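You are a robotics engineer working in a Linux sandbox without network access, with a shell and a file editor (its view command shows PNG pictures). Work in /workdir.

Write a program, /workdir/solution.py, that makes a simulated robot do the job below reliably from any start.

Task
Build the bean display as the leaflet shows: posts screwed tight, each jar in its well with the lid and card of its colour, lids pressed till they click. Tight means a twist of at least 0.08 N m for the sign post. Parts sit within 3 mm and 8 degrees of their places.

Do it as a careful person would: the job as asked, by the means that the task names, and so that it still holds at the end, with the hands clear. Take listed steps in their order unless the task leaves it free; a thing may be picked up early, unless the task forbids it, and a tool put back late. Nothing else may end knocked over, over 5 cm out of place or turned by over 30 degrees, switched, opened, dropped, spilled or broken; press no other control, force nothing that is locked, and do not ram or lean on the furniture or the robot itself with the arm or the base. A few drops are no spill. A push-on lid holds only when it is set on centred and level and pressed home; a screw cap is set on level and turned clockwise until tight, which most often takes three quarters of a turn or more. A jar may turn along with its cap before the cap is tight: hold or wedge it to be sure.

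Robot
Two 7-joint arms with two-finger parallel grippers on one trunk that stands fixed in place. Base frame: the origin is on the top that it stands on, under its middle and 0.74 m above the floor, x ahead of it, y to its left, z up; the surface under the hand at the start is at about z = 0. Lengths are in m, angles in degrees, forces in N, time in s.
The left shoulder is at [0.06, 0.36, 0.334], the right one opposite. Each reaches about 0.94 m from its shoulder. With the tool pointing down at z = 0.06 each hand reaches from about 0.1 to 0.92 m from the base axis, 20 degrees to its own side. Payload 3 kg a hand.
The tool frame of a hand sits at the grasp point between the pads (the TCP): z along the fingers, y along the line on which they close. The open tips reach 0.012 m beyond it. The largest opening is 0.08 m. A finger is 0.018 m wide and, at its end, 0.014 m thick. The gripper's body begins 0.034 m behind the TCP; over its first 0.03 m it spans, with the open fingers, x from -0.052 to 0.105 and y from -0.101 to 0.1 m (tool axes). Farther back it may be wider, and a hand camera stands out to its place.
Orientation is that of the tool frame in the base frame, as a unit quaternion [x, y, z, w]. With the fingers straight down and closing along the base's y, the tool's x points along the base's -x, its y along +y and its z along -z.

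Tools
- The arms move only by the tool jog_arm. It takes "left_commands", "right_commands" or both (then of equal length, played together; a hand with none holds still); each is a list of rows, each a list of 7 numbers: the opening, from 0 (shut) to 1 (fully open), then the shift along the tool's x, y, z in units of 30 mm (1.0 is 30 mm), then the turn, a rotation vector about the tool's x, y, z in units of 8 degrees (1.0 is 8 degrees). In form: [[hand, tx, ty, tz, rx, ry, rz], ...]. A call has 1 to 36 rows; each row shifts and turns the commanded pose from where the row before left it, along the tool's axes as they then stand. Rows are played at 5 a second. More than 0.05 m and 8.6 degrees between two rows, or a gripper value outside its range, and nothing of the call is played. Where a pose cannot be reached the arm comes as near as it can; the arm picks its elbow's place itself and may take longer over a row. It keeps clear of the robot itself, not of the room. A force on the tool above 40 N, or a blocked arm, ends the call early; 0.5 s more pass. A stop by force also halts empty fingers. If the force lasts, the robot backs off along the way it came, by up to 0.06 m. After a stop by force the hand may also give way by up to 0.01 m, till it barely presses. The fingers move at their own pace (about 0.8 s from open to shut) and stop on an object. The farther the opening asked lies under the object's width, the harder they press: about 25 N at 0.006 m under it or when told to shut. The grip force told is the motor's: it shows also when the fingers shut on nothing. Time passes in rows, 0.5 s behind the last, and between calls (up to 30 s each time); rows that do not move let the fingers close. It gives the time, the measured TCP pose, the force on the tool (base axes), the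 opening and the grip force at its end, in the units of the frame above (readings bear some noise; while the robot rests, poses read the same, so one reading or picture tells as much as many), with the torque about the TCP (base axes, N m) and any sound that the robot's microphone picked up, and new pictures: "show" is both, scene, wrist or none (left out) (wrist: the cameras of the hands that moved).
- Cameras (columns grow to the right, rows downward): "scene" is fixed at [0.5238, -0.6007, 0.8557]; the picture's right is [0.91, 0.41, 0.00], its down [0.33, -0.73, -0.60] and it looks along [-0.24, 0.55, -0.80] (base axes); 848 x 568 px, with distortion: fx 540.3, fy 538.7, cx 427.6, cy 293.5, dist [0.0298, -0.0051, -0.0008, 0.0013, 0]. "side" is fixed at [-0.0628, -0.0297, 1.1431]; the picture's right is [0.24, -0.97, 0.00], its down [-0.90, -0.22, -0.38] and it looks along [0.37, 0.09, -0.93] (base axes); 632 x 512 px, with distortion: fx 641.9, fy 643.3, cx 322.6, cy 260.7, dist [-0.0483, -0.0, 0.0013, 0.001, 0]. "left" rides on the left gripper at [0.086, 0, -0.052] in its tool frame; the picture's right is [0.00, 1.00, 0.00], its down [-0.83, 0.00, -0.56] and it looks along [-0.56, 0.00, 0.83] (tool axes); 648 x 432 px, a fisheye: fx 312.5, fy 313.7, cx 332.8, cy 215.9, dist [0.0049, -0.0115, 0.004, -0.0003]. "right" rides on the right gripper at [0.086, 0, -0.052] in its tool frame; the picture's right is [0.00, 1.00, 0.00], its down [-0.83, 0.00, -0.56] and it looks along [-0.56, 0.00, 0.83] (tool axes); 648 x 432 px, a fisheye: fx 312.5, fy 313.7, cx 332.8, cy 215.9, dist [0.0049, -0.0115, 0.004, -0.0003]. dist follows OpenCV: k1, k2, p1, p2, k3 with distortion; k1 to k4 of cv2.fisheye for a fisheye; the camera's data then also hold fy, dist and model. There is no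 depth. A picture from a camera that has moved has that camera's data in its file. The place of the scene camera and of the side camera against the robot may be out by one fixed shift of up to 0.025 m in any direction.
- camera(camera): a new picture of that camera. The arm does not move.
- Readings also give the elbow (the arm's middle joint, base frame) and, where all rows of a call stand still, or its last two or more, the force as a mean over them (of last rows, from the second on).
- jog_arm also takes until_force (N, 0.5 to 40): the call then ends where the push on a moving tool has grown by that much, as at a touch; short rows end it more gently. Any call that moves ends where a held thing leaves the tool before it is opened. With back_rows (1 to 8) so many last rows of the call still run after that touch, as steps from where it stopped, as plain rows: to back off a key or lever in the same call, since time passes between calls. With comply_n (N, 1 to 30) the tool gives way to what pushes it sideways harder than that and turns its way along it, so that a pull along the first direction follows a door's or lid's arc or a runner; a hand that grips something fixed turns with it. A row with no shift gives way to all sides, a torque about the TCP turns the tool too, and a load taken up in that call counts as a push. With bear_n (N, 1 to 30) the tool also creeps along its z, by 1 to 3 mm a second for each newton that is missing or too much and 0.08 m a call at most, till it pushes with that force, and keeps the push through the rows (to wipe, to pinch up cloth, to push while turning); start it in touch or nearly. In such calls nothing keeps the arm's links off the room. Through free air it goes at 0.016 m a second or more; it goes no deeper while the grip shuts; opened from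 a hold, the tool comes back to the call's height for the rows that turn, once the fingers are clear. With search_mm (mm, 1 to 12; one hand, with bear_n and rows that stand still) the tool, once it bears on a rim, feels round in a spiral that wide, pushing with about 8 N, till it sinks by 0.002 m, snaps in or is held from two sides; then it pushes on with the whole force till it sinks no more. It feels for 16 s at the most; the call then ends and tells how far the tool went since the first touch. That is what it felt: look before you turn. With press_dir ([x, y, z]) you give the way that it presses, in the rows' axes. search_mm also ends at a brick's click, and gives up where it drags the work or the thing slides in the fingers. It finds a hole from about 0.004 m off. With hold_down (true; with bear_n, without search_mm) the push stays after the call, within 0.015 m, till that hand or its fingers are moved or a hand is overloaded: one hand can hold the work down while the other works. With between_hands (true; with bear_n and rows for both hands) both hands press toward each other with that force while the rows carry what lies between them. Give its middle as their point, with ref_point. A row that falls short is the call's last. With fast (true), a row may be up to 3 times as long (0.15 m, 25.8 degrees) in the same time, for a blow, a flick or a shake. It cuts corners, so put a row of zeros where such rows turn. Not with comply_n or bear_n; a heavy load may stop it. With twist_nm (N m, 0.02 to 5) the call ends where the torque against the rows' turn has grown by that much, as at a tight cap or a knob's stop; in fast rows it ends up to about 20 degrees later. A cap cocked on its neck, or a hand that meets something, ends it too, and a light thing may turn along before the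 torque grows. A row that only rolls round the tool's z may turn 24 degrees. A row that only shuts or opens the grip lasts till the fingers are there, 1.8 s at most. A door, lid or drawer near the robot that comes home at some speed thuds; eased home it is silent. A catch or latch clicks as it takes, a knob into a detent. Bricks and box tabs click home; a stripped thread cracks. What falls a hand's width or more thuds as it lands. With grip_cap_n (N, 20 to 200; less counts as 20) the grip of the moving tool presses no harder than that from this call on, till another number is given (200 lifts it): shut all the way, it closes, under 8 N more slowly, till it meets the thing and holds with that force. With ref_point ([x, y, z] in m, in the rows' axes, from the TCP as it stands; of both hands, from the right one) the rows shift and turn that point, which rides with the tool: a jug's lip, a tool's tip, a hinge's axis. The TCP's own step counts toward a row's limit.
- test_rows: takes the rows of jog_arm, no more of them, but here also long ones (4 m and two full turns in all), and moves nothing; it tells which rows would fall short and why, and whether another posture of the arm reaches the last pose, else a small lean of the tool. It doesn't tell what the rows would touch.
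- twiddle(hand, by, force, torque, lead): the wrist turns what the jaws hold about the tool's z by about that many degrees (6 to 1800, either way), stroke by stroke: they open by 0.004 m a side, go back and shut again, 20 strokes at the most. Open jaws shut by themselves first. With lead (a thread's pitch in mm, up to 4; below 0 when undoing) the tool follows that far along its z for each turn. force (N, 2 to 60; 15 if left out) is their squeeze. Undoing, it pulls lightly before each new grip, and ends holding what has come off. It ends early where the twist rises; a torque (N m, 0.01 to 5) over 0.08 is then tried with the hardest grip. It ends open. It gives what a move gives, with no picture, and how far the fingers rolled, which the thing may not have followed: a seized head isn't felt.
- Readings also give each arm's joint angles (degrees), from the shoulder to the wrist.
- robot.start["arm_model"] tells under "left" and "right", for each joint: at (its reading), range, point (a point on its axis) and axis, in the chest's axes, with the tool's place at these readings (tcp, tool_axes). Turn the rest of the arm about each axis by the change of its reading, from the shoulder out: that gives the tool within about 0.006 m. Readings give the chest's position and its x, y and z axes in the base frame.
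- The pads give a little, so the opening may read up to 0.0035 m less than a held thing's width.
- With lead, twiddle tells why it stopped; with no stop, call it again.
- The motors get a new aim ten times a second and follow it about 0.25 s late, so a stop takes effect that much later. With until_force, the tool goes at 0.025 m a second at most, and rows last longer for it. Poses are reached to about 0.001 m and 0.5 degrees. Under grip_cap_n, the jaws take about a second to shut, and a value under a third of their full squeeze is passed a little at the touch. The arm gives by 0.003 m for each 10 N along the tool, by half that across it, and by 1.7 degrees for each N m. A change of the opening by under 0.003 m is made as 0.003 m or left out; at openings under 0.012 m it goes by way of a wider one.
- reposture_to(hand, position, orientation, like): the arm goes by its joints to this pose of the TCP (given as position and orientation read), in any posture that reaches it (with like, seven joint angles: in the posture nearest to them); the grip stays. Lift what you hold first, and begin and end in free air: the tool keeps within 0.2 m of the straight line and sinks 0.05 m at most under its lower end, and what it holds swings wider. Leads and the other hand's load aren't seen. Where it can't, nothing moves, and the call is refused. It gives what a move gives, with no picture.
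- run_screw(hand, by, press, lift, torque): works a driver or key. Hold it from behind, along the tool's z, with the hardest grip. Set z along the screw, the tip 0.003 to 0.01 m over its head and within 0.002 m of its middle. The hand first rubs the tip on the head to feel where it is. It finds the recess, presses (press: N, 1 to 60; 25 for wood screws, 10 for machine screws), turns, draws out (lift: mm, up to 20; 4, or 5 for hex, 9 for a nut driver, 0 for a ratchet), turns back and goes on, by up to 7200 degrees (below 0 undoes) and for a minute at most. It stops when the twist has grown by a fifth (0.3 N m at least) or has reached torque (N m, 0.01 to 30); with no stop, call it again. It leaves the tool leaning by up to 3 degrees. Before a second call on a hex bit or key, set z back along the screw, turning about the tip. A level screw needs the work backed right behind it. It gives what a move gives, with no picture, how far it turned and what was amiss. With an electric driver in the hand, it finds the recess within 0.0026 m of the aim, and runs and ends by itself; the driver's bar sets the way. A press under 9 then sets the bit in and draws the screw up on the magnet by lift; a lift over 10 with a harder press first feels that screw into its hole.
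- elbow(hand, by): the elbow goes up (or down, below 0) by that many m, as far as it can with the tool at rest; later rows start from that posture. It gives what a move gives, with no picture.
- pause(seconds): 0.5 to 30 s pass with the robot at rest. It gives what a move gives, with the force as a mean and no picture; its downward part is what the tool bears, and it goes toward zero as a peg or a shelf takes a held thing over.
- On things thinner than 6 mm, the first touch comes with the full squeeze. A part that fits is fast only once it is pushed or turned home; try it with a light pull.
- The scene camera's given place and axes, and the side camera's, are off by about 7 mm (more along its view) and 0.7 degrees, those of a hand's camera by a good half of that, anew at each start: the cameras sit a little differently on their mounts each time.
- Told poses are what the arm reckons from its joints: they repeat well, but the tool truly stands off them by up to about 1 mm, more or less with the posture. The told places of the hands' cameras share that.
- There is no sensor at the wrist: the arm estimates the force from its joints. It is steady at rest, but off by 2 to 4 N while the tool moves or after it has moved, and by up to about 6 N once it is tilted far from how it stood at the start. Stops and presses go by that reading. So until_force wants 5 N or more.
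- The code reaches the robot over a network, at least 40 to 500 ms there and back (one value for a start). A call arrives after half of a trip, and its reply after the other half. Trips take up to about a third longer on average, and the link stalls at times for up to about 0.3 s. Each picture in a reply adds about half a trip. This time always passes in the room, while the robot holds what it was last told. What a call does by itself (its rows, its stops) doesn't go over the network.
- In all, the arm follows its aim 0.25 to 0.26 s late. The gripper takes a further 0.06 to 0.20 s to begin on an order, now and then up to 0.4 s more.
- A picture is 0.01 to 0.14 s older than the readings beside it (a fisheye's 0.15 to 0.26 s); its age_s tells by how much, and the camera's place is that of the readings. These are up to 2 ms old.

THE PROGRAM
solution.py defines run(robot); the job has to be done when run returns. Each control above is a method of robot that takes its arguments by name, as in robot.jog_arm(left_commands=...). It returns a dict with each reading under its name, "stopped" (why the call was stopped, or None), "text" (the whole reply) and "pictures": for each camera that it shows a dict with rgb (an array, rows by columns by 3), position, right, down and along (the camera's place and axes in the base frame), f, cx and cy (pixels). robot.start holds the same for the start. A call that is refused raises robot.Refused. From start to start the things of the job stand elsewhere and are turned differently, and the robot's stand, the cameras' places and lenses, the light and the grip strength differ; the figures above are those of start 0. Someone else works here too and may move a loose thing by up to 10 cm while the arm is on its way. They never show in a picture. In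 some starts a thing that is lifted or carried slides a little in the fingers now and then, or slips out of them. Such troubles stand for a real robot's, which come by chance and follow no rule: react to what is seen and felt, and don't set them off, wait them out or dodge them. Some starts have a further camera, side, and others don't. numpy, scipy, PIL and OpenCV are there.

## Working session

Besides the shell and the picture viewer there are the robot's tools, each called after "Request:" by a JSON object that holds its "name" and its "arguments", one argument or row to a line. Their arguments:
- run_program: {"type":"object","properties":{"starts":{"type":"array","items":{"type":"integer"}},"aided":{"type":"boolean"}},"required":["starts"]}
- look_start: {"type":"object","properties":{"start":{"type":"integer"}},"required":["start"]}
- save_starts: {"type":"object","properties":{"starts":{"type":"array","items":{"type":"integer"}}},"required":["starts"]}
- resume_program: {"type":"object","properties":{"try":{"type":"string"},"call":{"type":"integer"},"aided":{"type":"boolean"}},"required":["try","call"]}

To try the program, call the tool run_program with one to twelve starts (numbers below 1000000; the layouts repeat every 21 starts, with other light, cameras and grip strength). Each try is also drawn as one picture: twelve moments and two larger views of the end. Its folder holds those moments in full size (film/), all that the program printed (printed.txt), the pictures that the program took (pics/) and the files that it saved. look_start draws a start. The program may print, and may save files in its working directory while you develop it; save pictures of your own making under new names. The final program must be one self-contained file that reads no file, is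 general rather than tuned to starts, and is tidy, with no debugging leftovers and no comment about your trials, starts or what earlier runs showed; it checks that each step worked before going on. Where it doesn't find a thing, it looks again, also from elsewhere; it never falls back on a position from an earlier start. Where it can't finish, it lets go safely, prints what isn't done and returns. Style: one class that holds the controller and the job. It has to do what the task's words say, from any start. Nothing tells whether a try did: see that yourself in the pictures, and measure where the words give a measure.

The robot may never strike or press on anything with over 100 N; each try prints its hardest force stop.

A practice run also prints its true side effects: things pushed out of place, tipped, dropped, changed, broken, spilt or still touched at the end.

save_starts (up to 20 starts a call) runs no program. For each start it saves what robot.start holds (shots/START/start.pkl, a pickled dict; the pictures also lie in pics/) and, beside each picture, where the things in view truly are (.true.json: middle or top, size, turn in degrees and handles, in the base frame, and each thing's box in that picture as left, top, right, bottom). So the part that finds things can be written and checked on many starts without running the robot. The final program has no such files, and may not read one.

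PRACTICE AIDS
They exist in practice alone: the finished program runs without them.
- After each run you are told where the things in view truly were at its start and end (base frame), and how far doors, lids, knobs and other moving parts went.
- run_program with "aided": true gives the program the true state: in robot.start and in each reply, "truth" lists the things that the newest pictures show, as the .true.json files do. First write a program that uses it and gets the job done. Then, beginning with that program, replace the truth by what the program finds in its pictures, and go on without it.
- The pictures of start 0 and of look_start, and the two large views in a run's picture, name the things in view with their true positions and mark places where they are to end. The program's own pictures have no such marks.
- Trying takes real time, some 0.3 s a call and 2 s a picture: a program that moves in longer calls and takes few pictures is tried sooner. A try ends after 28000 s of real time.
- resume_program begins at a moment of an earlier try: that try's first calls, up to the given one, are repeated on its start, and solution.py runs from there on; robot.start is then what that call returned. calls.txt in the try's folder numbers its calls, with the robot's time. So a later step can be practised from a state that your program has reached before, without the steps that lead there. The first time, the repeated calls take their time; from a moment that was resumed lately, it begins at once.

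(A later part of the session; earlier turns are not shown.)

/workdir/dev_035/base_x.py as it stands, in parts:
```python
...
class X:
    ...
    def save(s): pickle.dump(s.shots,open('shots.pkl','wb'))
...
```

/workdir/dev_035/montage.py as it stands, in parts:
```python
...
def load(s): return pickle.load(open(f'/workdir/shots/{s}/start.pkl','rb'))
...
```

```bash
cd /workdir; python3 - <<'E'
from PIL import Image, ImageDraw
import glob
W,H=420,280
sheet=Image.new('RGB',(W*4,H*3))
for i,s in enumerate(range(142,153)):
    f=sorted(glob.glob(f'runs/061_start{s}/film/11_*'))[0]
    im=Image.open(f).convert('RGB');w,h=im.size
    if i==0: print(im.size)
    im=im.resize((W,H),Image.LANCZOS);ImageDraw.Draw(im).text((4,4),str(s),fill=(255,0,0))
    sheet.paste(im,(W*(i%4),H*(i//4)))
sheet.save('dev/out/ends061.png')
E
ls runs/061_start150/pics | sed -n '1,12p'; ls runs/061_start150/pics | wc -l; awk '$2>520 && $2<680' runs/061_start150/calls.txt | awk '{printf "%s:%s:%s ",$1,$2,substr($4,1,3)}'
```

```text
(640, 400)
000_left.json
000_left.png
000_right.json
000_right.png
000_scene.json
000_scene.png
000_side.json
000_side.png
007_right.json
007_right.png
011_right.json
011_right.png
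316
167:529.8:twi 168:536.4:twi 169:537.5:jog 170:540.4:jog 171:543.3:rep 172:545.7:rep 173:546.8:jog 174:548.1:jog 175:553.6:jog 176:586.2:rep 177:588.1:rep 178:590.3:rep 179:591.4:jog 180:594.2:rep 181:596.6:rep 182:598.9:rep 183:601.2:rep 184:602.4:jog 185:607.4:jog 186:609.4:rep 187:611.5:rep 188:613.5:rep 189:630.7:rep 190:632.6:rep 191:634.6:rep 192:635.7:jog 193:638.2:rep 194:640.8:rep 195:643.3:rep 196:644.5:jog 197:649.6:jog 198:651.8:rep 199:654.4:rep 200:656.2:rep 201:658.0:rep 202:660.0:rep 203:661.9:rep 204:663.1:jog 
```

View /workdir/dev/out/ends061.png

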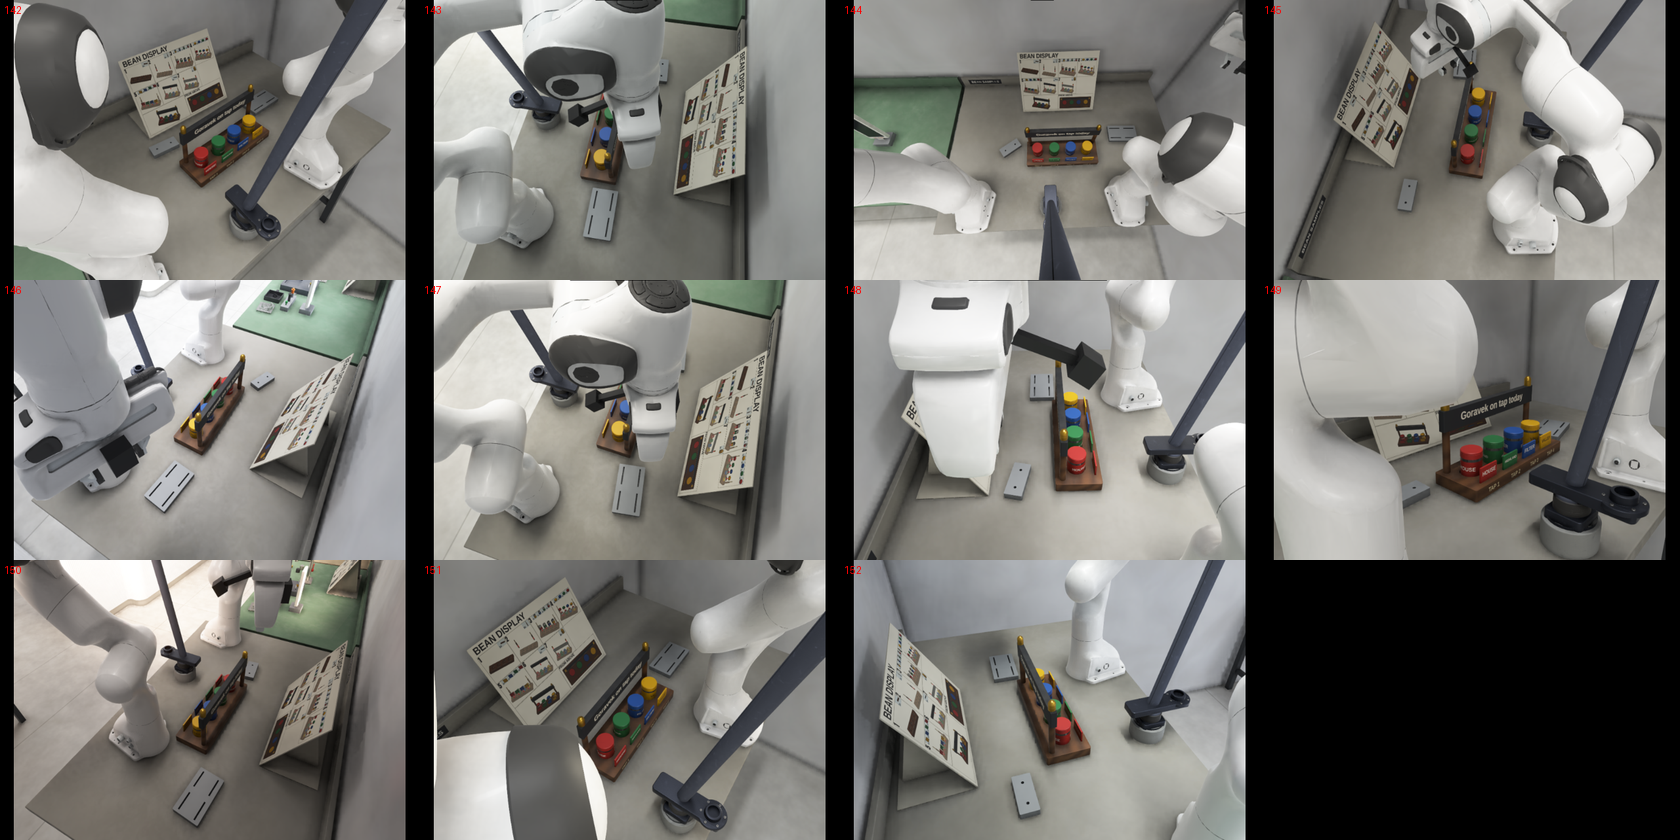

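Request:
{"name": "run_program", "arguments": {
  "starts": [153,154,155,156,157,158,159,160,161,162]
}}

```text
start 153: the program ran to its end; ended at 1394 s after 604 calls; force stops 0; side effects: none; picture: runs/062_start153/film.png
truly, at the start (base frame, m): house blend jar middle [0.254, 0.079, 0.031], turned 146.0 degrees; house blend card middle [0.292, -0.501, 0.028], turned -95.0 degrees; highland coffee jar middle [0.126, -0.207, 0.031], turned 125.0 degrees; highland coffee card middle [0.298, -0.421, 0.028], turned -95.0 degrees; filter coffee jar middle [0.195, 0.198, 0.031], turned -64.0 degrees; filter coffee card middle [0.347, -0.505, 0.028], turned -95.0 degrees; valley coffee jar middle [0.343, 0.288, 0.031], turned 114.0 degrees; valley coffee card middle [0.354, -0.426, 0.028], turned -95.0 degrees; brass finial middle [0.147, 0.029, 0.013], turned 19.0 degrees; brass finial middle [0.505, 0.136, 0.013], turned 107.0 degrees; header sign middle [0.355, -0.147, 0.023], turned -90.0 degrees; jar lid middle [0.142, -0.461, 0.008], turned -2.0 degrees; jar lid middle [0.419, -0.103, 0.008], turned -177.0 degrees; jar lid middle [0.439, -0.349, 0.008], turned 164.0 degrees; jar lid middle [0.424, -0.528, 0.008], turned 18.0 degrees; sign post middle [0.375, 0.194, 0.09], turned -87.0 degrees
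truly, at the end (base frame, m): house blend jar middle [0.268, -0.028, 0.045], turned 129.0 degrees; house blend card middle [0.217, -0.03, 0.037], turned -88.0 degrees; highland coffee jar middle [0.27, -0.113, 0.045], turned 173.0 degrees; highland coffee card middle [0.22, -0.113, 0.037], turned -88.0 degrees; filter coffee jar middle [0.273, -0.196, 0.045], turned -32.0 degrees; filter coffee card middle [0.223, -0.197, 0.037], turned 92.0 degrees; valley coffee jar middle [0.276, -0.279, 0.045], turned -124.0 degrees; valley coffee card middle [0.226, -0.282, 0.037], turned -88.0 degrees; brass finial middle [0.307, 0.012, 0.181], turned 95.0 degrees; brass finial middle [0.318, -0.317, 0.181], turned 79.0 degrees; header sign middle [0.312, -0.153, 0.146], turned -88.0 degrees; jar lid middle [0.268, -0.028, 0.074], turned -150.0 degrees; jar lid middle [0.27, -0.113, 0.074], turned 155.0 degrees; jar lid middle [0.273, -0.196, 0.074], turned -179.0 degrees; jar lid middle [0.276, -0.279, 0.074], turned 80.0 degrees; sign post middle [0.318, -0.318, 0.1], turned -124.0 degrees
141 s: looking for the base
1250 s: the sign has slid in the fingers
1384 s: the display is built

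start 154: the program ran to its end; ended at 1385 s after 576 calls; force stops 0; side effects: none; picture: runs/062_start154/film.png
truly, at the start (base frame, m): house blend jar middle [0.074, -0.194, 0.031], turned -64.0 degrees; house blend card middle [0.382, -0.509, 0.028], turned -105.0 degrees; highland coffee jar middle [0.441, -0.029, 0.031], turned -132.0 degrees; highland coffee card middle [0.403, -0.432, 0.028], turned -105.0 degrees; filter coffee jar middle [0.532, 0.134, 0.031], turned 27.0 degrees; filter coffee card middle [0.436, -0.524, 0.028], turned -105.0 degrees; valley coffee jar middle [0.267, 0.105, 0.031], turned -41.0 degrees; valley coffee card middle [0.457, -0.447, 0.028], turned -105.0 degrees; brass finial middle [0.481, -0.163, 0.013], turned -165.0 degrees; brass finial middle [0.1, 0.234, 0.013], turned -75.0 degrees; header sign middle [0.357, -0.169, 0.023], turned -87.0 degrees; jar lid middle [0.169, -0.508, 0.008], turned 16.0 degrees; jar lid middle [0.418, -0.185, 0.008], turned -96.0 degrees; jar lid middle [0.265, -0.419, 0.008], turned -125.0 degrees; jar lid middle [0.464, -0.316, 0.008], turned 163.0 degrees; sign post middle [0.403, 0.123, 0.09], turned -85.0 degrees
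truly, at the end (base frame, m): house blend jar middle [0.26, -0.02, 0.045], turned -50.0 degrees; house blend card middle [0.21, -0.021, 0.037], turned -90.0 degrees; highland coffee jar middle [0.261, -0.104, 0.045], turned -147.0 degrees; highland coffee card middle [0.21, -0.105, 0.037], turned -90.0 degrees; filter coffee jar middle [0.261, -0.189, 0.045], turned -17.0 degrees; filter coffee card middle [0.21, -0.189, 0.037], turned 90.0 degrees; valley coffee jar middle [0.263, -0.273, 0.045], turned 95.0 degrees; valley coffee card middle [0.211, -0.272, 0.037], turned -89.0 degrees; brass finial middle [0.3, 0.019, 0.181], turned -89.0 degrees; brass finial middle [0.303, -0.311, 0.181], turned 0.0 degrees; header sign middle [0.302, -0.146, 0.146], turned -90.0 degrees; jar lid middle [0.26, -0.02, 0.074], turned -120.0 degrees; jar lid middle [0.261, -0.104, 0.074], turned -81.0 degrees; jar lid middle [0.261, -0.189, 0.074], turned -50.0 degrees; jar lid middle [0.263, -0.273, 0.074], turned -62.0 degrees; sign post middle [0.302, -0.311, 0.1], turned -128.0 degrees
147 s: looking for the base
1373 s: the display is built

start 155: the program ran to its end; ended at 1512 s after 571 calls; force stops 0; side effects: none; picture: runs/062_start155/film.png
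truly, at the start (base frame, m): house blend jar middle [0.046, 0.209, 0.031], turned 25.0 degrees; house blend card middle [0.352, -0.399, 0.028], turned -85.0 degrees; highland coffee jar middle [0.135, 0.191, 0.031], turned -71.0 degrees; highland coffee card middle [0.345, -0.319, 0.028], turned -85.0 degrees; filter coffee jar middle [0.117, 0.103, 0.031], turned 2.0 degrees; filter coffee card middle [0.408, -0.394, 0.028], turned -85.0 degrees; valley coffee jar middle [0.324, 0.259, 0.031], turned -88.0 degrees; valley coffee card middle [0.401, -0.314, 0.028], turned -85.0 degrees; brass finial middle [0.441, -0.1, 0.013], turned -27.0 degrees; brass finial middle [0.428, 0.126, 0.013], turned -66.0 degrees; header sign middle [0.354, 0.003, 0.023], turned -91.0 degrees; jar lid middle [0.25, -0.426, 0.008], turned 152.0 degrees; jar lid middle [0.447, 0.045, 0.008], turned -146.0 degrees; jar lid middle [0.216, -0.311, 0.008], turned -19.0 degrees; jar lid middle [0.447, -0.168, 0.008], turned -154.0 degrees; sign post middle [0.428, 0.269, 0.09], turned -73.0 degrees
truly, at the end (base frame, m): house blend jar middle [0.259, 0.106, 0.045], turned 38.0 degrees; house blend card middle [0.208, 0.106, 0.037], turned 89.0 degrees; highland coffee jar middle [0.26, 0.022, 0.045], turned -101.0 degrees; highland coffee card middle [0.208, 0.022, 0.037], turned -91.0 degrees; filter coffee jar middle [0.257, -0.062, 0.045], turned -43.0 degrees; filter coffee card middle [0.207, -0.063, 0.037], turned -91.0 degrees; valley coffee jar middle [0.258, -0.148, 0.045], turned -28.0 degrees; valley coffee card middle [0.206, -0.146, 0.037], turned -91.0 degrees; brass finial middle [0.297, -0.186, 0.181], turned 33.0 degrees; brass finial middle [0.3, 0.143, 0.181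], turned 114.0 degrees; header sign middle [0.298, -0.021, 0.146], turned -91.0 degrees; jar lid middle [0.259, 0.106, 0.074], turned -13.0 degrees; jar lid middle [0.26, 0.022, 0.074], turned -162.0 degrees; jar lid middle [0.257, -0.062, 0.074], turned 10.0 degrees; jar lid middle [0.258, -0.148, 0.074], turned 40.0 degrees; sign post middle [0.297, -0.186, 0.1], turned -112.0 degrees
1504 s: the display is built

start 156: the program ran to its end; ended at 1540 s after 664 calls; force stops 0; side effects: none; picture: runs/062_start156/film.png
truly, at the start (base frame, m): house blend jar middle [0.219, 0.355, 0.031], turned -33.0 degrees; house blend card middle [0.273, -0.391, 0.028], turned -92.0 degrees; highland coffee jar middle [0.011, 0.098, 0.031], turned 72.0 degrees; highland coffee card middle [0.275, -0.311, 0.028], turned -92.0 degrees; filter coffee jar middle [0.341, 0.333, 0.031], turned 79.0 degrees; filter coffee card middle [0.329, -0.393, 0.028], turned -92.0 degrees; valley coffee jar middle [0.171, 0.253, 0.031], turned -70.0 degrees; valley coffee card middle [0.331, -0.313, 0.028], turned -92.0 degrees; brass finial middle [0.425, 0.002, 0.013], turned -94.0 degrees; brass finial middle [0.088, 0.195, 0.013], turned -36.0 degrees; header sign middle [0.318, -0.002, 0.023], turned -83.0 degrees; jar lid middle [0.195, -0.502, 0.008], turned -76.0 degrees; jar lid middle [0.411, -0.187, 0.008], turned -103.0 degrees; jar lid middle [0.297, -0.514, 0.008], turned 100.0 degrees; jar lid middle [0.503, -0.333, 0.008], turned 117.0 degrees; sign post middle [0.412, 0.189, 0.09], turned -98.0 degrees
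truly, at the end (base frame, m): house blend jar middle [0.238, 0.052, 0.045], turned -128.0 degrees; house blend card middle [0.187, 0.056, 0.037], turned 85.0 degrees; highland coffee jar middle [0.231, -0.031, 0.045], turned 53.0 degrees; highland coffee card middle [0.179, -0.027, 0.037], turned 85.0 degrees; filter coffee jar middle [0.223, -0.116, 0.045], turned 149.0 degrees; filter coffee card middle [0.172, -0.11, 0.037], turned -95.0 degrees; valley coffee jar middle [0.216, -0.199, 0.045], turned 43.0 degrees; valley coffee card middle [0.165, -0.194, 0.037], turned -95.0 degrees; brass finial middle [0.251, -0.241, 0.181], turned 169.0 degrees; brass finial middle [0.282, 0.088, 0.181], turned -108.0 degrees; header sign middle [0.267, -0.076, 0.146], turned -95.0 degrees; jar lid middle [0.238, 0.052, 0.074], turned 144.0 degrees; jar lid middle [0.231, -0.031, 0.074], turned -63.0 degrees; jar lid middle [0.223, -0.116, 0.074], turned -160.0 degrees; jar lid middle [0.216, -0.199, 0.074], turned -100.0 degrees; sign post middle [0.252, -0.241, 0.1], turned -147.0 degrees
152 s: looking for the base
1266 s: the yellow card has slid in the fingers
1387 s: looking for the finial
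1520 s: the display is built

start 157: the program ran to its end; ended at 1425 s after 616 calls; force stops 0; side effects: none; picture: runs/062_start157/film.png
truly, at the start (base frame, m): house blend jar middle [0.302, 0.3, 0.031], turned -167.0 degrees; house blend card middle [0.305, -0.4, 0.028], turned -90.0 degrees; highland coffee jar middle [0.043, 0.184, 0.031], turned -29.0 degrees; highland coffee card middle [0.306, -0.32, 0.028], turned -90.0 degrees; filter coffee jar middle [0.102, 0.095, 0.031], turned 164.0 degrees; filter coffee card middle [0.361, -0.4, 0.028], turned -90.0 degrees; valley coffee jar middle [0.255, 0.189, 0.031], turned 4.0 degrees; valley coffee card middle [0.362, -0.32, 0.028], turned -90.0 degrees; brass finial middle [0.535, 0.209, 0.013], turned 1.0 degrees; brass finial middle [0.44, 0.009, 0.013], turned -167.0 degrees; header sign middle [0.369, -0.072, 0.023], turned -96.0 degrees; jar lid middle [0.463, -0.384, 0.008], turned 172.0 degrees; jar lid middle [0.449, -0.257, 0.008], turned -77.0 degrees; jar lid middle [0.198, -0.429, 0.008], turned -13.0 degrees; jar lid middle [0.109, -0.231, 0.008], turned 59.0 degrees; sign post middle [0.452, 0.215, 0.09], turned -86.0 degrees
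truly, at the end (base frame, m): house blend jar middle [0.257, 0.057, 0.045], turned 42.0 degrees; house blend card middle [0.207, 0.056, 0.037], turned 90.0 degrees; highland coffee jar middle [0.258, -0.028, 0.045], turned -88.0 degrees; highland coffee card middle [0.207, -0.027, 0.037], turned 90.0 degrees; filter coffee jar middle [0.256, -0.111, 0.045], turned -127.0 degrees; filter coffee card middle [0.207, -0.111, 0.037], turned 90.0 degrees; valley coffee jar middle [0.256, -0.196, 0.045], turned -130.0 degrees; valley coffee card middle [0.206, -0.196, 0.037], turned -90.0 degrees; brass finial middle [0.297, -0.235, 0.181], turned -179.0 degrees; brass finial middle [0.298, 0.095, 0.181], turned 43.0 degrees; header sign middle [0.298, -0.071, 0.146], turned -90.0 degrees; jar lid middle [0.257, 0.057, 0.074], turned -144.0 degrees; jar lid middle [0.258, -0.028, 0.074], turned -17.0 degrees; jar lid middle [0.256, -0.111, 0.074], turned 34.0 degrees; jar lid middle [0.256, -0.196, 0.074], turned 105.0 degrees; sign post middle [0.297, -0.235, 0.1], turned -134.0 degrees
620 s: stopped (right hand): the held thing left the tool, with the blue jar
620 s: looking for the blue jar
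1274 s: the sign has slid in the fingers
1414 s: the display is built

start 158: the program ran to its end; ended at 1493 s after 634 calls; force stops 1, the hardest at 54 N; side effects: none; picture: runs/062_start158/film.png
truly, at the start (base frame, m): house blend jar middle [0.284, 0.401, 0.031], turned -98.0 degrees; house blend card middle [0.277, -0.24, 0.028], turned -97.0 degrees; highland coffee jar middle [0.207, 0.406, 0.031], turned -177.0 degrees; highland coffee card middle [0.286, -0.161, 0.028], turned -97.0 degrees; filter coffee jar middle [0.086, 0.145, 0.031], turned 151.0 degrees; filter coffee card middle [0.333, -0.246, 0.028], turned -97.0 degrees; valley coffee jar middle [0.268, 0.524, 0.031], turned -14.0 degrees; valley coffee card middle [0.342, -0.167, 0.028], turned -97.0 degrees; brass finial middle [0.403, 0.22, 0.013], turned -116.0 degrees; brass finial middle [0.151, 0.226, 0.013], turned 157.0 degrees; header sign middle [0.348, 0.112, 0.023], turned -89.0 degrees; jar lid middle [0.436, -0.317, 0.008], turned 51.0 degrees; jar lid middle [0.404, 0.077, 0.008], turned -84.0 degrees; jar lid middle [0.141, -0.132, 0.008], turned -142.0 degrees; jar lid middle [0.406, -0.019, 0.008], turned 96.0 degrees; sign post middle [0.385, 0.461, 0.09], turned -77.0 degrees
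truly, at the end (base frame, m): house blend jar middle [0.259, 0.258, 0.045], turned 143.0 degrees; house blend card middle [0.209, 0.256, 0.037], turned 90.0 degrees; highland coffee jar middle [0.261, 0.173, 0.045], turned 94.0 degrees; highland coffee card middle [0.209, 0.172, 0.037], turned -90.0 degrees; filter coffee jar middle [0.261, 0.088, 0.045], turned 77.0 degrees; filter coffee card middle [0.209, 0.088, 0.037], turned -90.0 degrees; valley coffee jar middle [0.259, 0.004, 0.045], turned 124.0 degrees; valley coffee card middle [0.21, 0.004, 0.037], turned -90.0 degrees; brass finial middle [0.301, -0.034, 0.181], turned -56.0 degrees; brass finial middle [0.299, 0.296, 0.181], turned 141.0 degrees; header sign middle [0.3, 0.131, 0.146], turned -90.0 degrees; jar lid middle [0.259, 0.258, 0.074], turned -169.0 degrees; jar lid middle [0.261, 0.173, 0.074], turned -71.0 degrees; jar lid middle [0.261, 0.088, 0.074], turned -43.0 degrees; jar lid middle [0.259, 0.004, 0.074], turned -159.0 degrees; sign post middle [0.301, -0.034, 0.1], turned -154.0 degrees
900 s: stopped in row 3 (left hand): the force on the tool passed its limit at 54 N (the readings are from after the stop), with the blue lid
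1484 s: the display is built

start 159: the program ran to its end; ended at 1344 s after 592 calls; force stops 13, the hardest at 81 N; side effects: none; picture: runs/062_start159/film.png
truly, at the start (base frame, m): house blend jar middle [0.457, 0.09, 0.031], turned 124.0 degrees; house blend card middle [0.35, -0.543, 0.028], turned -63.0 degrees; highland coffee jar middle [0.456, -0.114, 0.031], turned 12.0 degrees; highland coffee card middle [0.314, -0.472, 0.028], turned -63.0 degrees; filter coffee jar middle [0.449, -0.031, 0.031], turned 24.0 degrees; filter coffee card middle [0.4, -0.518, 0.028], turned -63.0 degrees; valley coffee jar middle [0.142, 0.233, 0.031], turned 55.0 degrees; valley coffee card middle [0.364, -0.447, 0.028], turned -63.0 degrees; brass finial middle [0.078, 0.048, 0.013], turned 120.0 degrees; brass finial middle [0.119, -0.145, 0.013], turned -122.0 degrees; header sign middle [0.375, -0.192, 0.023], turned -90.0 degrees; jar lid middle [0.23, -0.498, 0.008], turned 72.0 degrees; jar lid middle [0.127, -0.212, 0.008], turned 47.0 degrees; jar lid middle [0.222, -0.415, 0.008], turned -14.0 degrees; jar lid middle [0.445, -0.233, 0.008], turned -41.0 degrees; sign post middle [0.32, 0.148, 0.09], turned -105.0 degrees
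truly, at the end (base frame, m): house blend jar middle [0.265, -0.026, 0.045], turned -128.0 degrees; house blend card middle [0.215, -0.028, 0.037], turned -88.0 degrees; highland coffee jar middle [0.27, -0.109, 0.045], turned 14.0 degrees; highland coffee card middle [0.218, -0.111, 0.037], turned 92.0 degrees; filter coffee jar middle [0.273, -0.193, 0.045], turned 26.0 degrees; filter coffee card middle [0.222, -0.195, 0.037], turned 92.0 degrees; valley coffee jar middle [0.278, -0.278, 0.045], turned 164.0 degrees; valley coffee card middle [0.226, -0.28, 0.037], turned 92.0 degrees; brass finial middle [0.078, 0.048, 0.013], turned 120.0 degrees; brass finial middle [0.119, -0.145, 0.013], turned -122.0 degrees; header sign middle [0.26, -0.144, 0.139], turned -105.0 degrees; jar lid middle [0.265, -0.026, 0.074], turned -97.0 degrees; jar lid middle [0.27, -0.109, 0.074], turned 63.0 degrees; jar lid middle [0.273, -0.193, 0.074], turned 64.0 degrees; jar lid middle [0.278, -0.278, 0.074], turned 142.0 degrees; sign post middle [0.304, 0.015, 0.1], turned -109.0 degrees
144 s: looking for the base
1244 s: stopped (right hand): the held thing left the tool, with the sign
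1244 s: looking for the sign
1246 s: stopped (right hand): the force on the tool passed its limit at 49 N (the readings are from after the stop)
1247 s: stopped (right hand): the force on the tool passed its limit at 54 N (the readings are from after the stop)
1248 s: stopped (right hand): the force on the tool passed its limit at 48 N (the readings are from after the stop)
1250 s: stopped (right hand): the force on the tool passed its limit at 62 N (the readings are from after the stop)
1251 s: stopped (right hand): the force on the tool passed its limit at 57 N (the readings are from after the stop)
1252 s: stopped (right hand): the force on the tool passed its limit at 54 N (the readings are from after the stop)
1254 s: stopped (right hand): the force on the tool passed its limit at 47 N (the readings are from after the stop)
1255 s: stopped (right hand): the force on the tool passed its limit at 43 N (the readings are from after the stop)
1256 s: stopped (right hand): the force on the tool passed its limit at 47 N (the readings are from after the stop)
1258 s: stopped (right hand): the force on the tool passed its limit at 40 N (the readings are from after the stop)
1260 s: stopped (right hand): the force on the tool passed its limit at 53 N (the readings are from after the stop)
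1261 s: stopped (right hand): the force on the tool passed its limit at 48 N (the readings are from after the stop)
1277 s: stopped (left hand): the force on the tool passed its limit at 81 N (the readings are from after the stop)
1336 s: stopped, as no way was found to seat each sign; not built in: sign, finial, finial

start 160: the program ran to its end; ended at 1496 s after 616 calls; force stops 0; side effects: none; picture: runs/062_start160/film.png
truly, at the start (base frame, m): house blend jar middle [0.509, 0.275, 0.031], turned -98.0 degrees; house blend card middle [0.31, -0.359, 0.028], turned -90.0 degrees; highland coffee jar middle [0.089, -0.038, 0.031], turned 169.0 degrees; highland coffee card middle [0.31, -0.279, 0.028], turned -90.0 degrees; filter coffee jar middle [0.319, 0.236, 0.031], turned -143.0 degrees; filter coffee card middle [0.366, -0.359, 0.028], turned -90.0 degrees; valley coffee jar middle [0.066, 0.187, 0.031], turned -122.0 degrees; valley coffee card middle [0.366, -0.279, 0.028], turned -90.0 degrees; brass finial middle [0.485, 0.022, 0.013], turned 95.0 degrees; brass finial middle [0.206, 0.257, 0.013], turned 137.0 degrees; header sign middle [0.387, -0.034, 0.023], turned -91.0 degrees; jar lid middle [0.491, -0.339, 0.008], turned -136.0 degrees; jar lid middle [0.451, -0.082, 0.008], turned -129.0 degrees; jar lid middle [0.217, -0.303, 0.008], turned -55.0 degrees; jar lid middle [0.277, -0.502, 0.008], turned -155.0 degrees; sign post middle [0.41, 0.268, 0.09], turned -81.0 degrees
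truly, at the end (base frame, m): house blend jar middle [0.259, 0.107, 0.045], turned -81.0 degrees; house blend card middle [0.208, 0.107, 0.037], turned 90.0 degrees; highland coffee jar middle [0.258, 0.021, 0.045], turned -161.0 degrees; highland coffee card middle [0.207, 0.022, 0.037], turned -90.0 degrees; filter coffee jar middle [0.258, -0.061, 0.045], turned -158.0 degrees; filter coffee card middle [0.208, -0.061, 0.037], turned -90.0 degrees; valley coffee jar middle [0.256, -0.146, 0.045], turned 27.0 degrees; valley coffee card middle [0.207, -0.144, 0.037], turned 90.0 degrees; brass finial middle [0.297, -0.185, 0.181], turned 20.0 degrees; brass finial middle [0.299, 0.145, 0.181], turned 77.0 degrees; header sign middle [0.297, -0.019, 0.146], turned -90.0 degrees; jar lid middle [0.259, 0.107, 0.074], turned 2.0 degrees; jar lid middle [0.258, 0.021, 0.074], turned -98.0 degrees; jar lid middle [0.258, -0.061, 0.074], turned -25.0 degrees; jar lid middle [0.256, -0.146, 0.074], turned -35.0 degrees; sign post middle [0.297, -0.185, 0.1], turned -124.0 degrees
1370 s: looking for the finial
1484 s: the display is built

start 161: the program ran to its end; ended at 1604 s after 675 calls; force stops 0; side effects: none; picture: runs/062_start161/film.png
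truly, at the start (base frame, m): house blend jar middle [0.459, 0.264, 0.031], turned 85.0 degrees; house blend card middle [0.26, -0.5, 0.028], turned -87.0 degrees; highland coffee jar middle [0.168, 0.101, 0.031], turned -90.0 degrees; highland coffee card middle [0.255, -0.42, 0.028], turned -87.0 degrees; filter coffee jar middle [0.298, 0.077, 0.031], turned 69.0 degrees; filter coffee card middle [0.316, -0.497, 0.028], turned -87.0 degrees; valley coffee jar middle [0.109, 0.178, 0.031], turned -22.0 degrees; valley coffee card middle [0.311, -0.417, 0.028], turned -87.0 degrees; brass finial middle [0.323, 0.238, 0.013], turned -107.0 degrees; brass finial middle [0.463, -0.085, 0.013], turned -127.0 degrees; header sign middle [0.379, -0.091, 0.023], turned -89.0 degrees; jar lid middle [0.454, -0.263, 0.008], turned -14.0 degrees; jar lid middle [0.442, -0.166, 0.008], turned 104.0 degrees; jar lid middle [0.138, -0.584, 0.008], turned 71.0 degrees; jar lid middle [0.396, -0.436, 0.008], turned -135.0 degrees; sign post middle [0.452, 0.071, 0.09], turned -83.0 degrees
truly, at the end (base frame, m): house blend jar middle [0.266, -0.03, 0.045], turned 72.0 degrees; house blend card middle [0.215, -0.031, 0.037], turned -87.0 degrees; highland coffee jar middle [0.269, -0.113, 0.045], turned -65.0 degrees; highland coffee card middle [0.219, -0.115, 0.037], turned 93.0 degrees; filter coffee jar middle [0.274, -0.197, 0.045], turned 56.0 degrees; filter coffee card middle [0.223, -0.199, 0.037], turned 93.0 degrees; valley coffee jar middle [0.278, -0.28, 0.045], turned 56.0 degrees; valley coffee card middle [0.227, -0.283, 0.037], turned -87.0 degrees; brass finial middle [0.304, 0.012, 0.181], turned -74.0 degrees; brass finial middle [0.319, -0.317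, 0.181], turned 160.0 degrees; header sign middle [0.311, -0.152, 0.146], turned -87.0 degrees; jar lid middle [0.266, -0.03, 0.074], turned 165.0 degrees; jar lid middle [0.269, -0.113, 0.074], turned 109.0 degrees; jar lid middle [0.274, -0.197, 0.074], turned 160.0 degrees; jar lid middle [0.278, -0.28, 0.074], turned -41.0 degrees; sign post middle [0.319, -0.317, 0.1], turned -124.0 degrees
148 s: looking for the base
842 s: looking for the green lid
1277 s: stopped (right hand): the held thing left the tool, with the green card
1277 s: looking for the green card
1403 s: looking for the blue card
1594 s: the display is built

start 162: the program ran to its end; ended at 1770 s after 638 calls; force stops 0; side effects: none; picture: runs/062_start162/film.png
truly, at the start (base frame, m): house blend jar middle [0.072, 0.206, 0.031], turned 126.0 degrees; house blend card middle [0.315, -0.193, 0.028], turned -93.0 degrees; highland coffee jar middle [0.198, 0.549, 0.031], turned -61.0 degrees; highland coffee card middle [0.32, -0.113, 0.028], turned -93.0 degrees; filter coffee jar middle [0.311, 0.567, 0.031], turned -155.0 degrees; filter coffee card middle [0.371, -0.195, 0.028], turned -93.0 degrees; valley coffee jar middle [0.291, 0.432, 0.031], turned 19.0 degrees; valley coffee card middle [0.375, -0.116, 0.028], turned -93.0 degrees; brass finial middle [0.525, 0.46, 0.013], turned -102.0 degrees; brass finial middle [0.476, 0.083, 0.013], turned -21.0 degrees; header sign middle [0.349, 0.128, 0.023], turned -92.0 degrees; jar lid middle [0.164, -0.163, 0.008], turned -153.0 degrees; jar lid middle [0.462, 0.21, 0.008], turned 119.0 degrees; jar lid middle [0.25, -0.235, 0.008], turned 7.0 degrees; jar lid middle [0.452, -0.108, 0.008], turned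 -111.0 degrees; sign post middle [0.421, 0.406, 0.09], turned -58.0 degrees
truly, at the end (base frame, m): house blend jar middle [0.261, 0.258, 0.045], turned 52.0 degrees; house blend card middle [0.209, 0.256, 0.037], turned 91.0 degrees; highland coffee jar middle [0.262, 0.174, 0.045], turned -149.0 degrees; highland coffee card middle [0.211, 0.173, 0.037], turned -89.0 degrees; filter coffee jar middle [0.262, 0.09, 0.045], turned 141.0 degrees; filter coffee card middle [0.212, 0.088, 0.037], turned -89.0 degrees; valley coffee jar middle [0.263, 0.006, 0.045], turned -175.0 degrees; valley coffee card middle [0.213, 0.006, 0.037], turned 91.0 degrees; brass finial middle [0.305, -0.033, 0.181], turned 109.0 degrees; brass finial middle [0.299, 0.298, 0.181], turned 40.0 degrees; header sign middle [0.302, 0.134, 0.146], turned -89.0 degrees; jar lid middle [0.261, 0.258, 0.074], turned 58.0 degrees; jar lid middle [0.262, 0.174, 0.074], turned 136.0 degrees; jar lid middle [0.262, 0.09, 0.074], turned -23.0 degrees; jar lid middle [0.263, 0.006, 0.074], turned -156.0 degrees; sign post middle [0.305, -0.032, 0.1], turned -107.0 degrees
758 s: looking for the blue jar
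1762 s: the display is built
```

```bash
cd /workdir; awk '$2>1215' runs/062_start159/calls.txt | awk '{printf "%s:%s:%s ",$1,$2,substr($4,1,3)}'; echo; ls runs/062_start159/pics/*.png | tail -12; ls runs/062_start159/film
```

```text
526:1215.1:jog 527:1217.1:rep 528:1218.9:rep 529:1220.9:rep 530:1221.8:jog 531:1224.7:rep 532:1226.5:rep 533:1227.5:jog 534:1231.5:jog 535:1233.7:jog 536:1235.0:jog 537:1237.8:jog 538:1239.7:rep 539:1241.7:rep 540:1242.8:rep 541:1244.4:rep 542:1246.2:rep 543:1247.3:rep 544:1248.4:rep 545:1250.0:rep 546:1251.1:rep 547:1252.1:rep 548:1254.0:rep 549:1255.2:rep 550:1256.4:rep 551:1258.2:rep 552:1259.7:rep 553:1260.8:rep 554:1262.0:rep 555:1262.9:jog 556:1266.3:rep 557:1267.2:jog 558:1270.8:rep 559:1273.5:rep 560:1275.3:rep 561:1277.0:rep 562:1277.9:rep 563:1278.8:jog 564:1283.2:rep 565:1284.2:jog 566:1287.7:rep 567:1290.0:rep 568:1292.4:rep 569:1293.3:jog 570:1297.4:rep 571:1298.9:rep 572:1300.3:rep 573:1301.2:jog 574:1304.0:rep 575:1306.8:rep 576:1308.8:rep 577:1310.6:rep 578:1312.4:rep 579:1313.3:jog 580:1318.4:rep 581:1320.5:rep 582:1322.3:rep 583:1324.0:rep 584:1325.7:rep 585:1326.6:jog 586:1328.6:rep 587:1330.3:rep 588:1332.8:rep 589:1334.5:rep 590:1335.5:jog 591:1340.8:rep 592:1343.8:rep 
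runs/062_start159/pics/575_right.png
runs/062_start159/pics/580_right.png
runs/062_start159/pics/583_left.png
runs/062_start159/pics/606_right.png
runs/062_start159/pics/608_right.png
runs/062_start159/pics/614_left.png
runs/062_start159/pics/616_left.png
runs/062_start159/pics/620_left.png
runs/062_start159/pics/624_left.png
runs/062_start159/pics/630_right.png
runs/062_start159/pics/637_left.png
runs/062_start159/pics/642_right.png
00_0s.png
01_34s.png
02_57s.png
03_93s.png
04_177s.png
05_300s.png
06_459s.png
07_570s.png
08_782s.png
09_1070s.png
10_1189s.png
11_1344s.png
```

View /workdir/runs/062_start159/film.png

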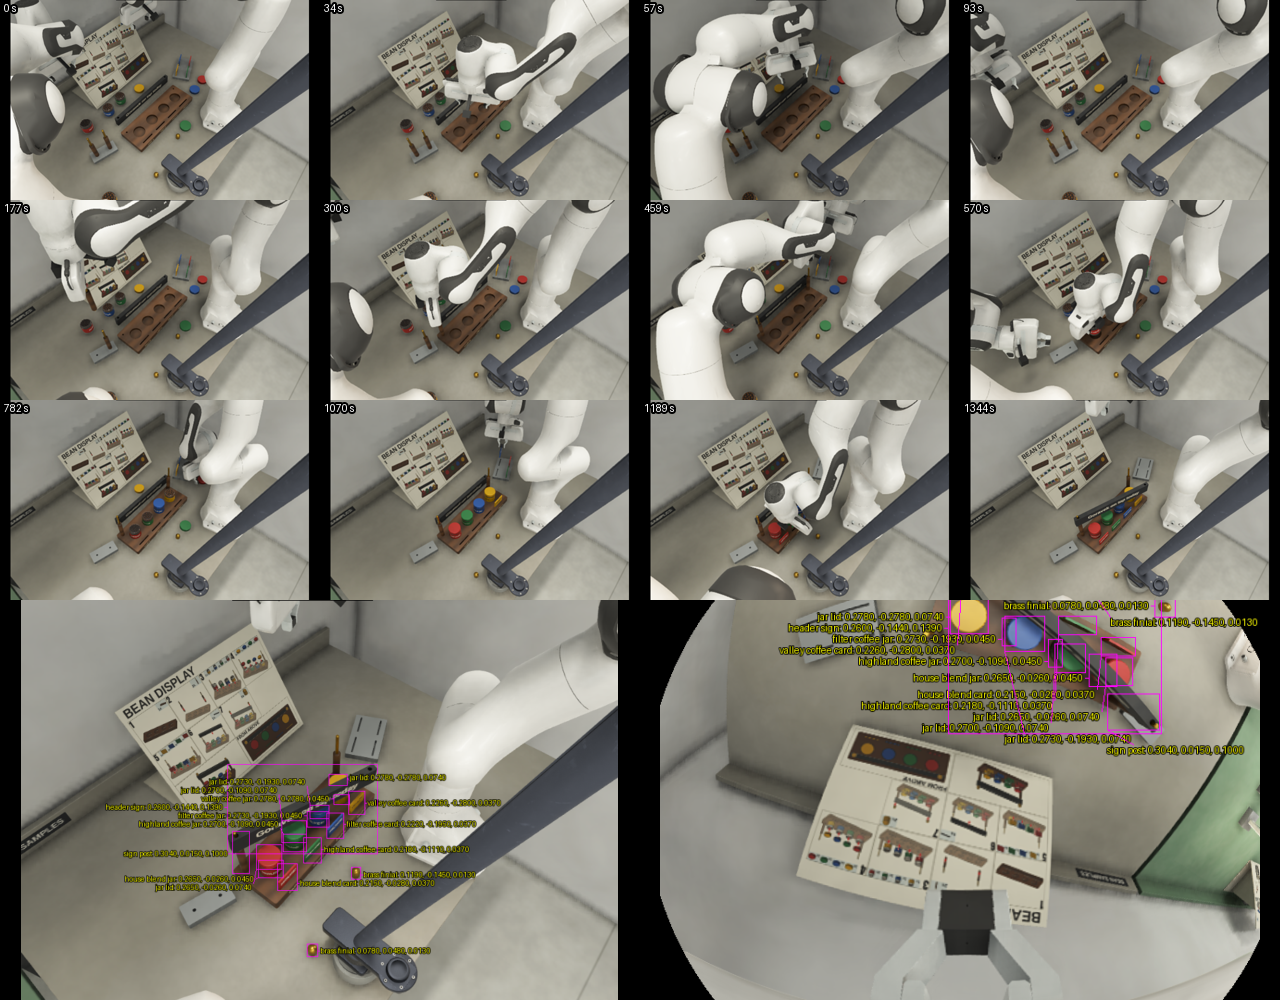

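```bash
cd /workdir; python3 - <<'E'
from PIL import Image, ImageDraw
import json
names=['580_right','583_left','606_right','608_right','614_left','616_left']
sheet=Image.new('RGB',(540*3,360*2))
for i,n in enumerate(names):
    im=Image.open(f'runs/062_start159/pics/{n}.png').convert('RGB').resize((540,360),Image.LANCZOS);ImageDraw.Draw(im).text((4,4),n,fill=(255,0,0))
    sheet.paste(im,(540*(i%3),360*(i//3)))
    j=json.load(open(f'runs/062_start159/pics/{n}.json'));print(n,{k:j[k] for k in j if k in('position','along','clock','time')})
sheet.save('dev/out/a.png')
E
ls runs/062_start159/pics/*.png | tail -16 | head -6
```

```text
580_right {'position': [0.3751, -0.2789, 0.2145], 'along': [-0.0055, 0.5605, -0.8281]}
583_left {'position': [0.562, -0.0515, 0.1838], 'along': [-0.6434, -0.5379, -0.5448]}
606_right {'position': [0.3592, -0.2353, 0.3453], 'along': [-0.1484, 0.2544, -0.9556]}
608_right {'position': [0.458, -0.065, 0.2778], 'along': [-0.4862, -0.284, -0.8264]}
614_left {'position': [0.2444, -0.1115, 0.2775], 'along': [0.2535, -0.1508, -0.9555]}
616_left {'position': [0.3101, 0.0355, 0.3023], 'along': [-0.0009, -0.5632, -0.8263]}
runs/062_start159/pics/567_right.png
runs/062_start159/pics/570_left.png
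runs/062_start159/pics/571_right.png
runs/062_start159/pics/574_left.png
runs/062_start159/pics/575_right.png
runs/062_start159/pics/580_right.png
```

View /workdir/dev/out/a.png

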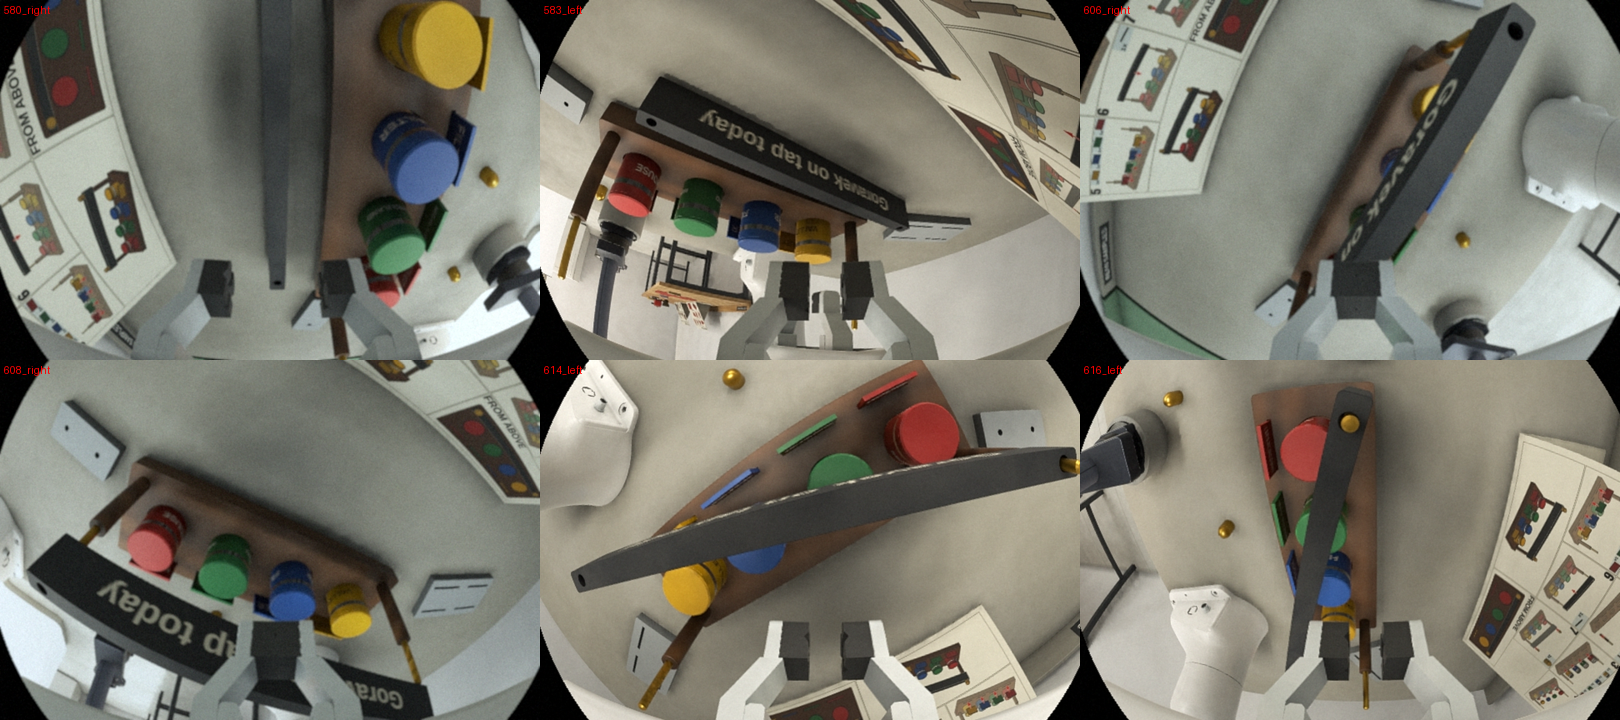

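```bash
cd /workdir; awk '$2>886 && $2<912' runs/062_start158/calls.txt | awk '{printf "%s:%s:%s ",$1,$2,substr($4,1,3)}'; echo; cat runs/05[03]_*/log.txt runs/044_*/log.txt | grep "bear [123][0-9] {}" | awk '{print $3}' | sort | uniq -c; grep -h -A3 "bear 16" runs/050_start116/log.txt | grep "bear\|heard" | head -12 | cut -c1-110; grep -A4 "passed its limit" runs/032_start62/log.txt | cut -c1-130; cat dev/e_all.py; cat dev/e_lib.py | head -30; tail -22 dev/e_head.py
```

```text
336:886.2:rep 337:887.9:rep 338:888.9:jog 339:890.1:jog 340:893.3:jog 341:896.1:jog 342:897.1:jog 343:898.4:jog 344:899.9:jog 345:900.8:jog 346:901.6:jog 347:902.9:jog 348:905.8:jog 349:906.8:jog 350:908.1:jog 
    116 16
     48 23
   [305] bear 16 {} sank -1.4 went [-0.4 -1.3 -1.4] F [-0.4 -1.2  0. ]
   [341] bear 16 {} sank -1.3 went [-0.7  0.2 -0.3] F [ 0.5 -0.4  1.5]
   [342] heard snap
   [344] bear 23 {} sank -2.1 went [ 0.8 -0.4 -0.7] F [0.6 0.3 1.5]
   [376] bear 16 {} sank -1.2 went [-0.3  0.3 -1.2] F [0.  0.6 2.8]
   [404] bear 16 {} sank -1.3 went [-0.3  0.1 -1.3] F [-1.4 -0.7  2.5]
   [299] jog_arm right stopped in row 6 (right hand): the force on the tool passed its limit at 48 N (the readings are from after 
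   [301] bear 16 {} sank -6.8 went [ 1.   0.4 -5.8] F [-0.6 -0.8 -1.6]
      #74 track_base base m0.84 c0.53 d[-0.9  0.5  0. ] r[0.   0.   0.02]
      #74 finish v2 m0.93 c1.93 d[0.8 0.5 0.1] r0.7 lean0.7 TRUE[ 1.8 -1.6 -0.1] t0
-- ckpt 305 == green lid [432.7  89.6   0. ] -> [258.3  73.1  66.5] right pitch 0 grip [ 0.   0.  14.5] cost 2.4 t=833 cpu=129
def run(robot):
    def f(b):
        try:
            if not b.surveyed:
                b.survey();ckpt(b,'survey');print(b.order,[(mm(m[:3]),m[3:]) for m in b.mount.values()])
                for t in b.things: print(nm(t),mm(t.p),round(heading(t.R),1),round(t.match,2),round(t.cover,1))
            if not b.sites: b.lay_out()
            if b.open_sites('post'): b.make_room()
            b.assemble()
            ckpt(b,'end');print('DONE')
        finally:
            b.withdraw()
    guarded(robot,f)

        print('  stroke',st.hand,'pitch',round(180-lean(R)),len(st.p),'of',len(shifts)-1,'by',mm(p-p0),'turn',heading(R@R0.T).round(),'cost',round(st.cost,1),st.above.round());return st
    def set_push(s,hand,force):
        if sys._getframe(1).f_code.co_name=='shove': rd(s,hand,'rubbed')
        super().set_push(hand,force)
    def state(s): return dict(things=s.things,mount=s.mount,grey=s.grey,order=s.order)
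    def dump(s):
        pickle.dump(dict(shots=s.shots[:60],**s.state()),open('data.pkl','wb'))
        for i in range(60,len(s.shots),60): pickle.dump(s.shots[i:i+60],open(f'more_{i:04d}.pkl','wb'))
def ckpt(b,name=None):
    d={k:v for k,v in b.__dict__.items() if k not in('robot','shots','readings')}
    d['readings']={k:v for k,v in b.readings.items() if k not in('pictures','truth','arm_model')}
    pickle.dump((b.n,d),open(f'ck_{name or b.n}.pkl','wb'));print('-- ckpt',name or b.n,end=' ')
def restore(robot,blob):
    n,d=pickle.loads(zlib.decompress(base64.b64decode(blob)))
    b=Logged.__new__(Logged);b.balked={h:[] for h in HANDS};b.table=table_from(-.088);b.__dict__.update(d);b.robot=robot;b.shots=[];b.n=n;return b
def guarded(robot,f):
    out=sys.stdout;sys.stdout=open('log.txt','w',buffering=1);t0=time.process_time()
    b=restore(robot,STATE) if 'STATE' in globals() else Logged(robot)
    try: f(b)
    except Exception:
        traceback.print_exc(file=sys.stdout);print(traceback.format_exc().strip().split('\n')[-1],file=out)
    b.dump();sys.stdout=out;print(len(b.shots),'pics;',b.n,'calls; cpu',round(time.process_time()-t0),'clock',b.readings['clock'],'MB',__import__('resource').getrusage(0).ru_maxrss//1024)
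```

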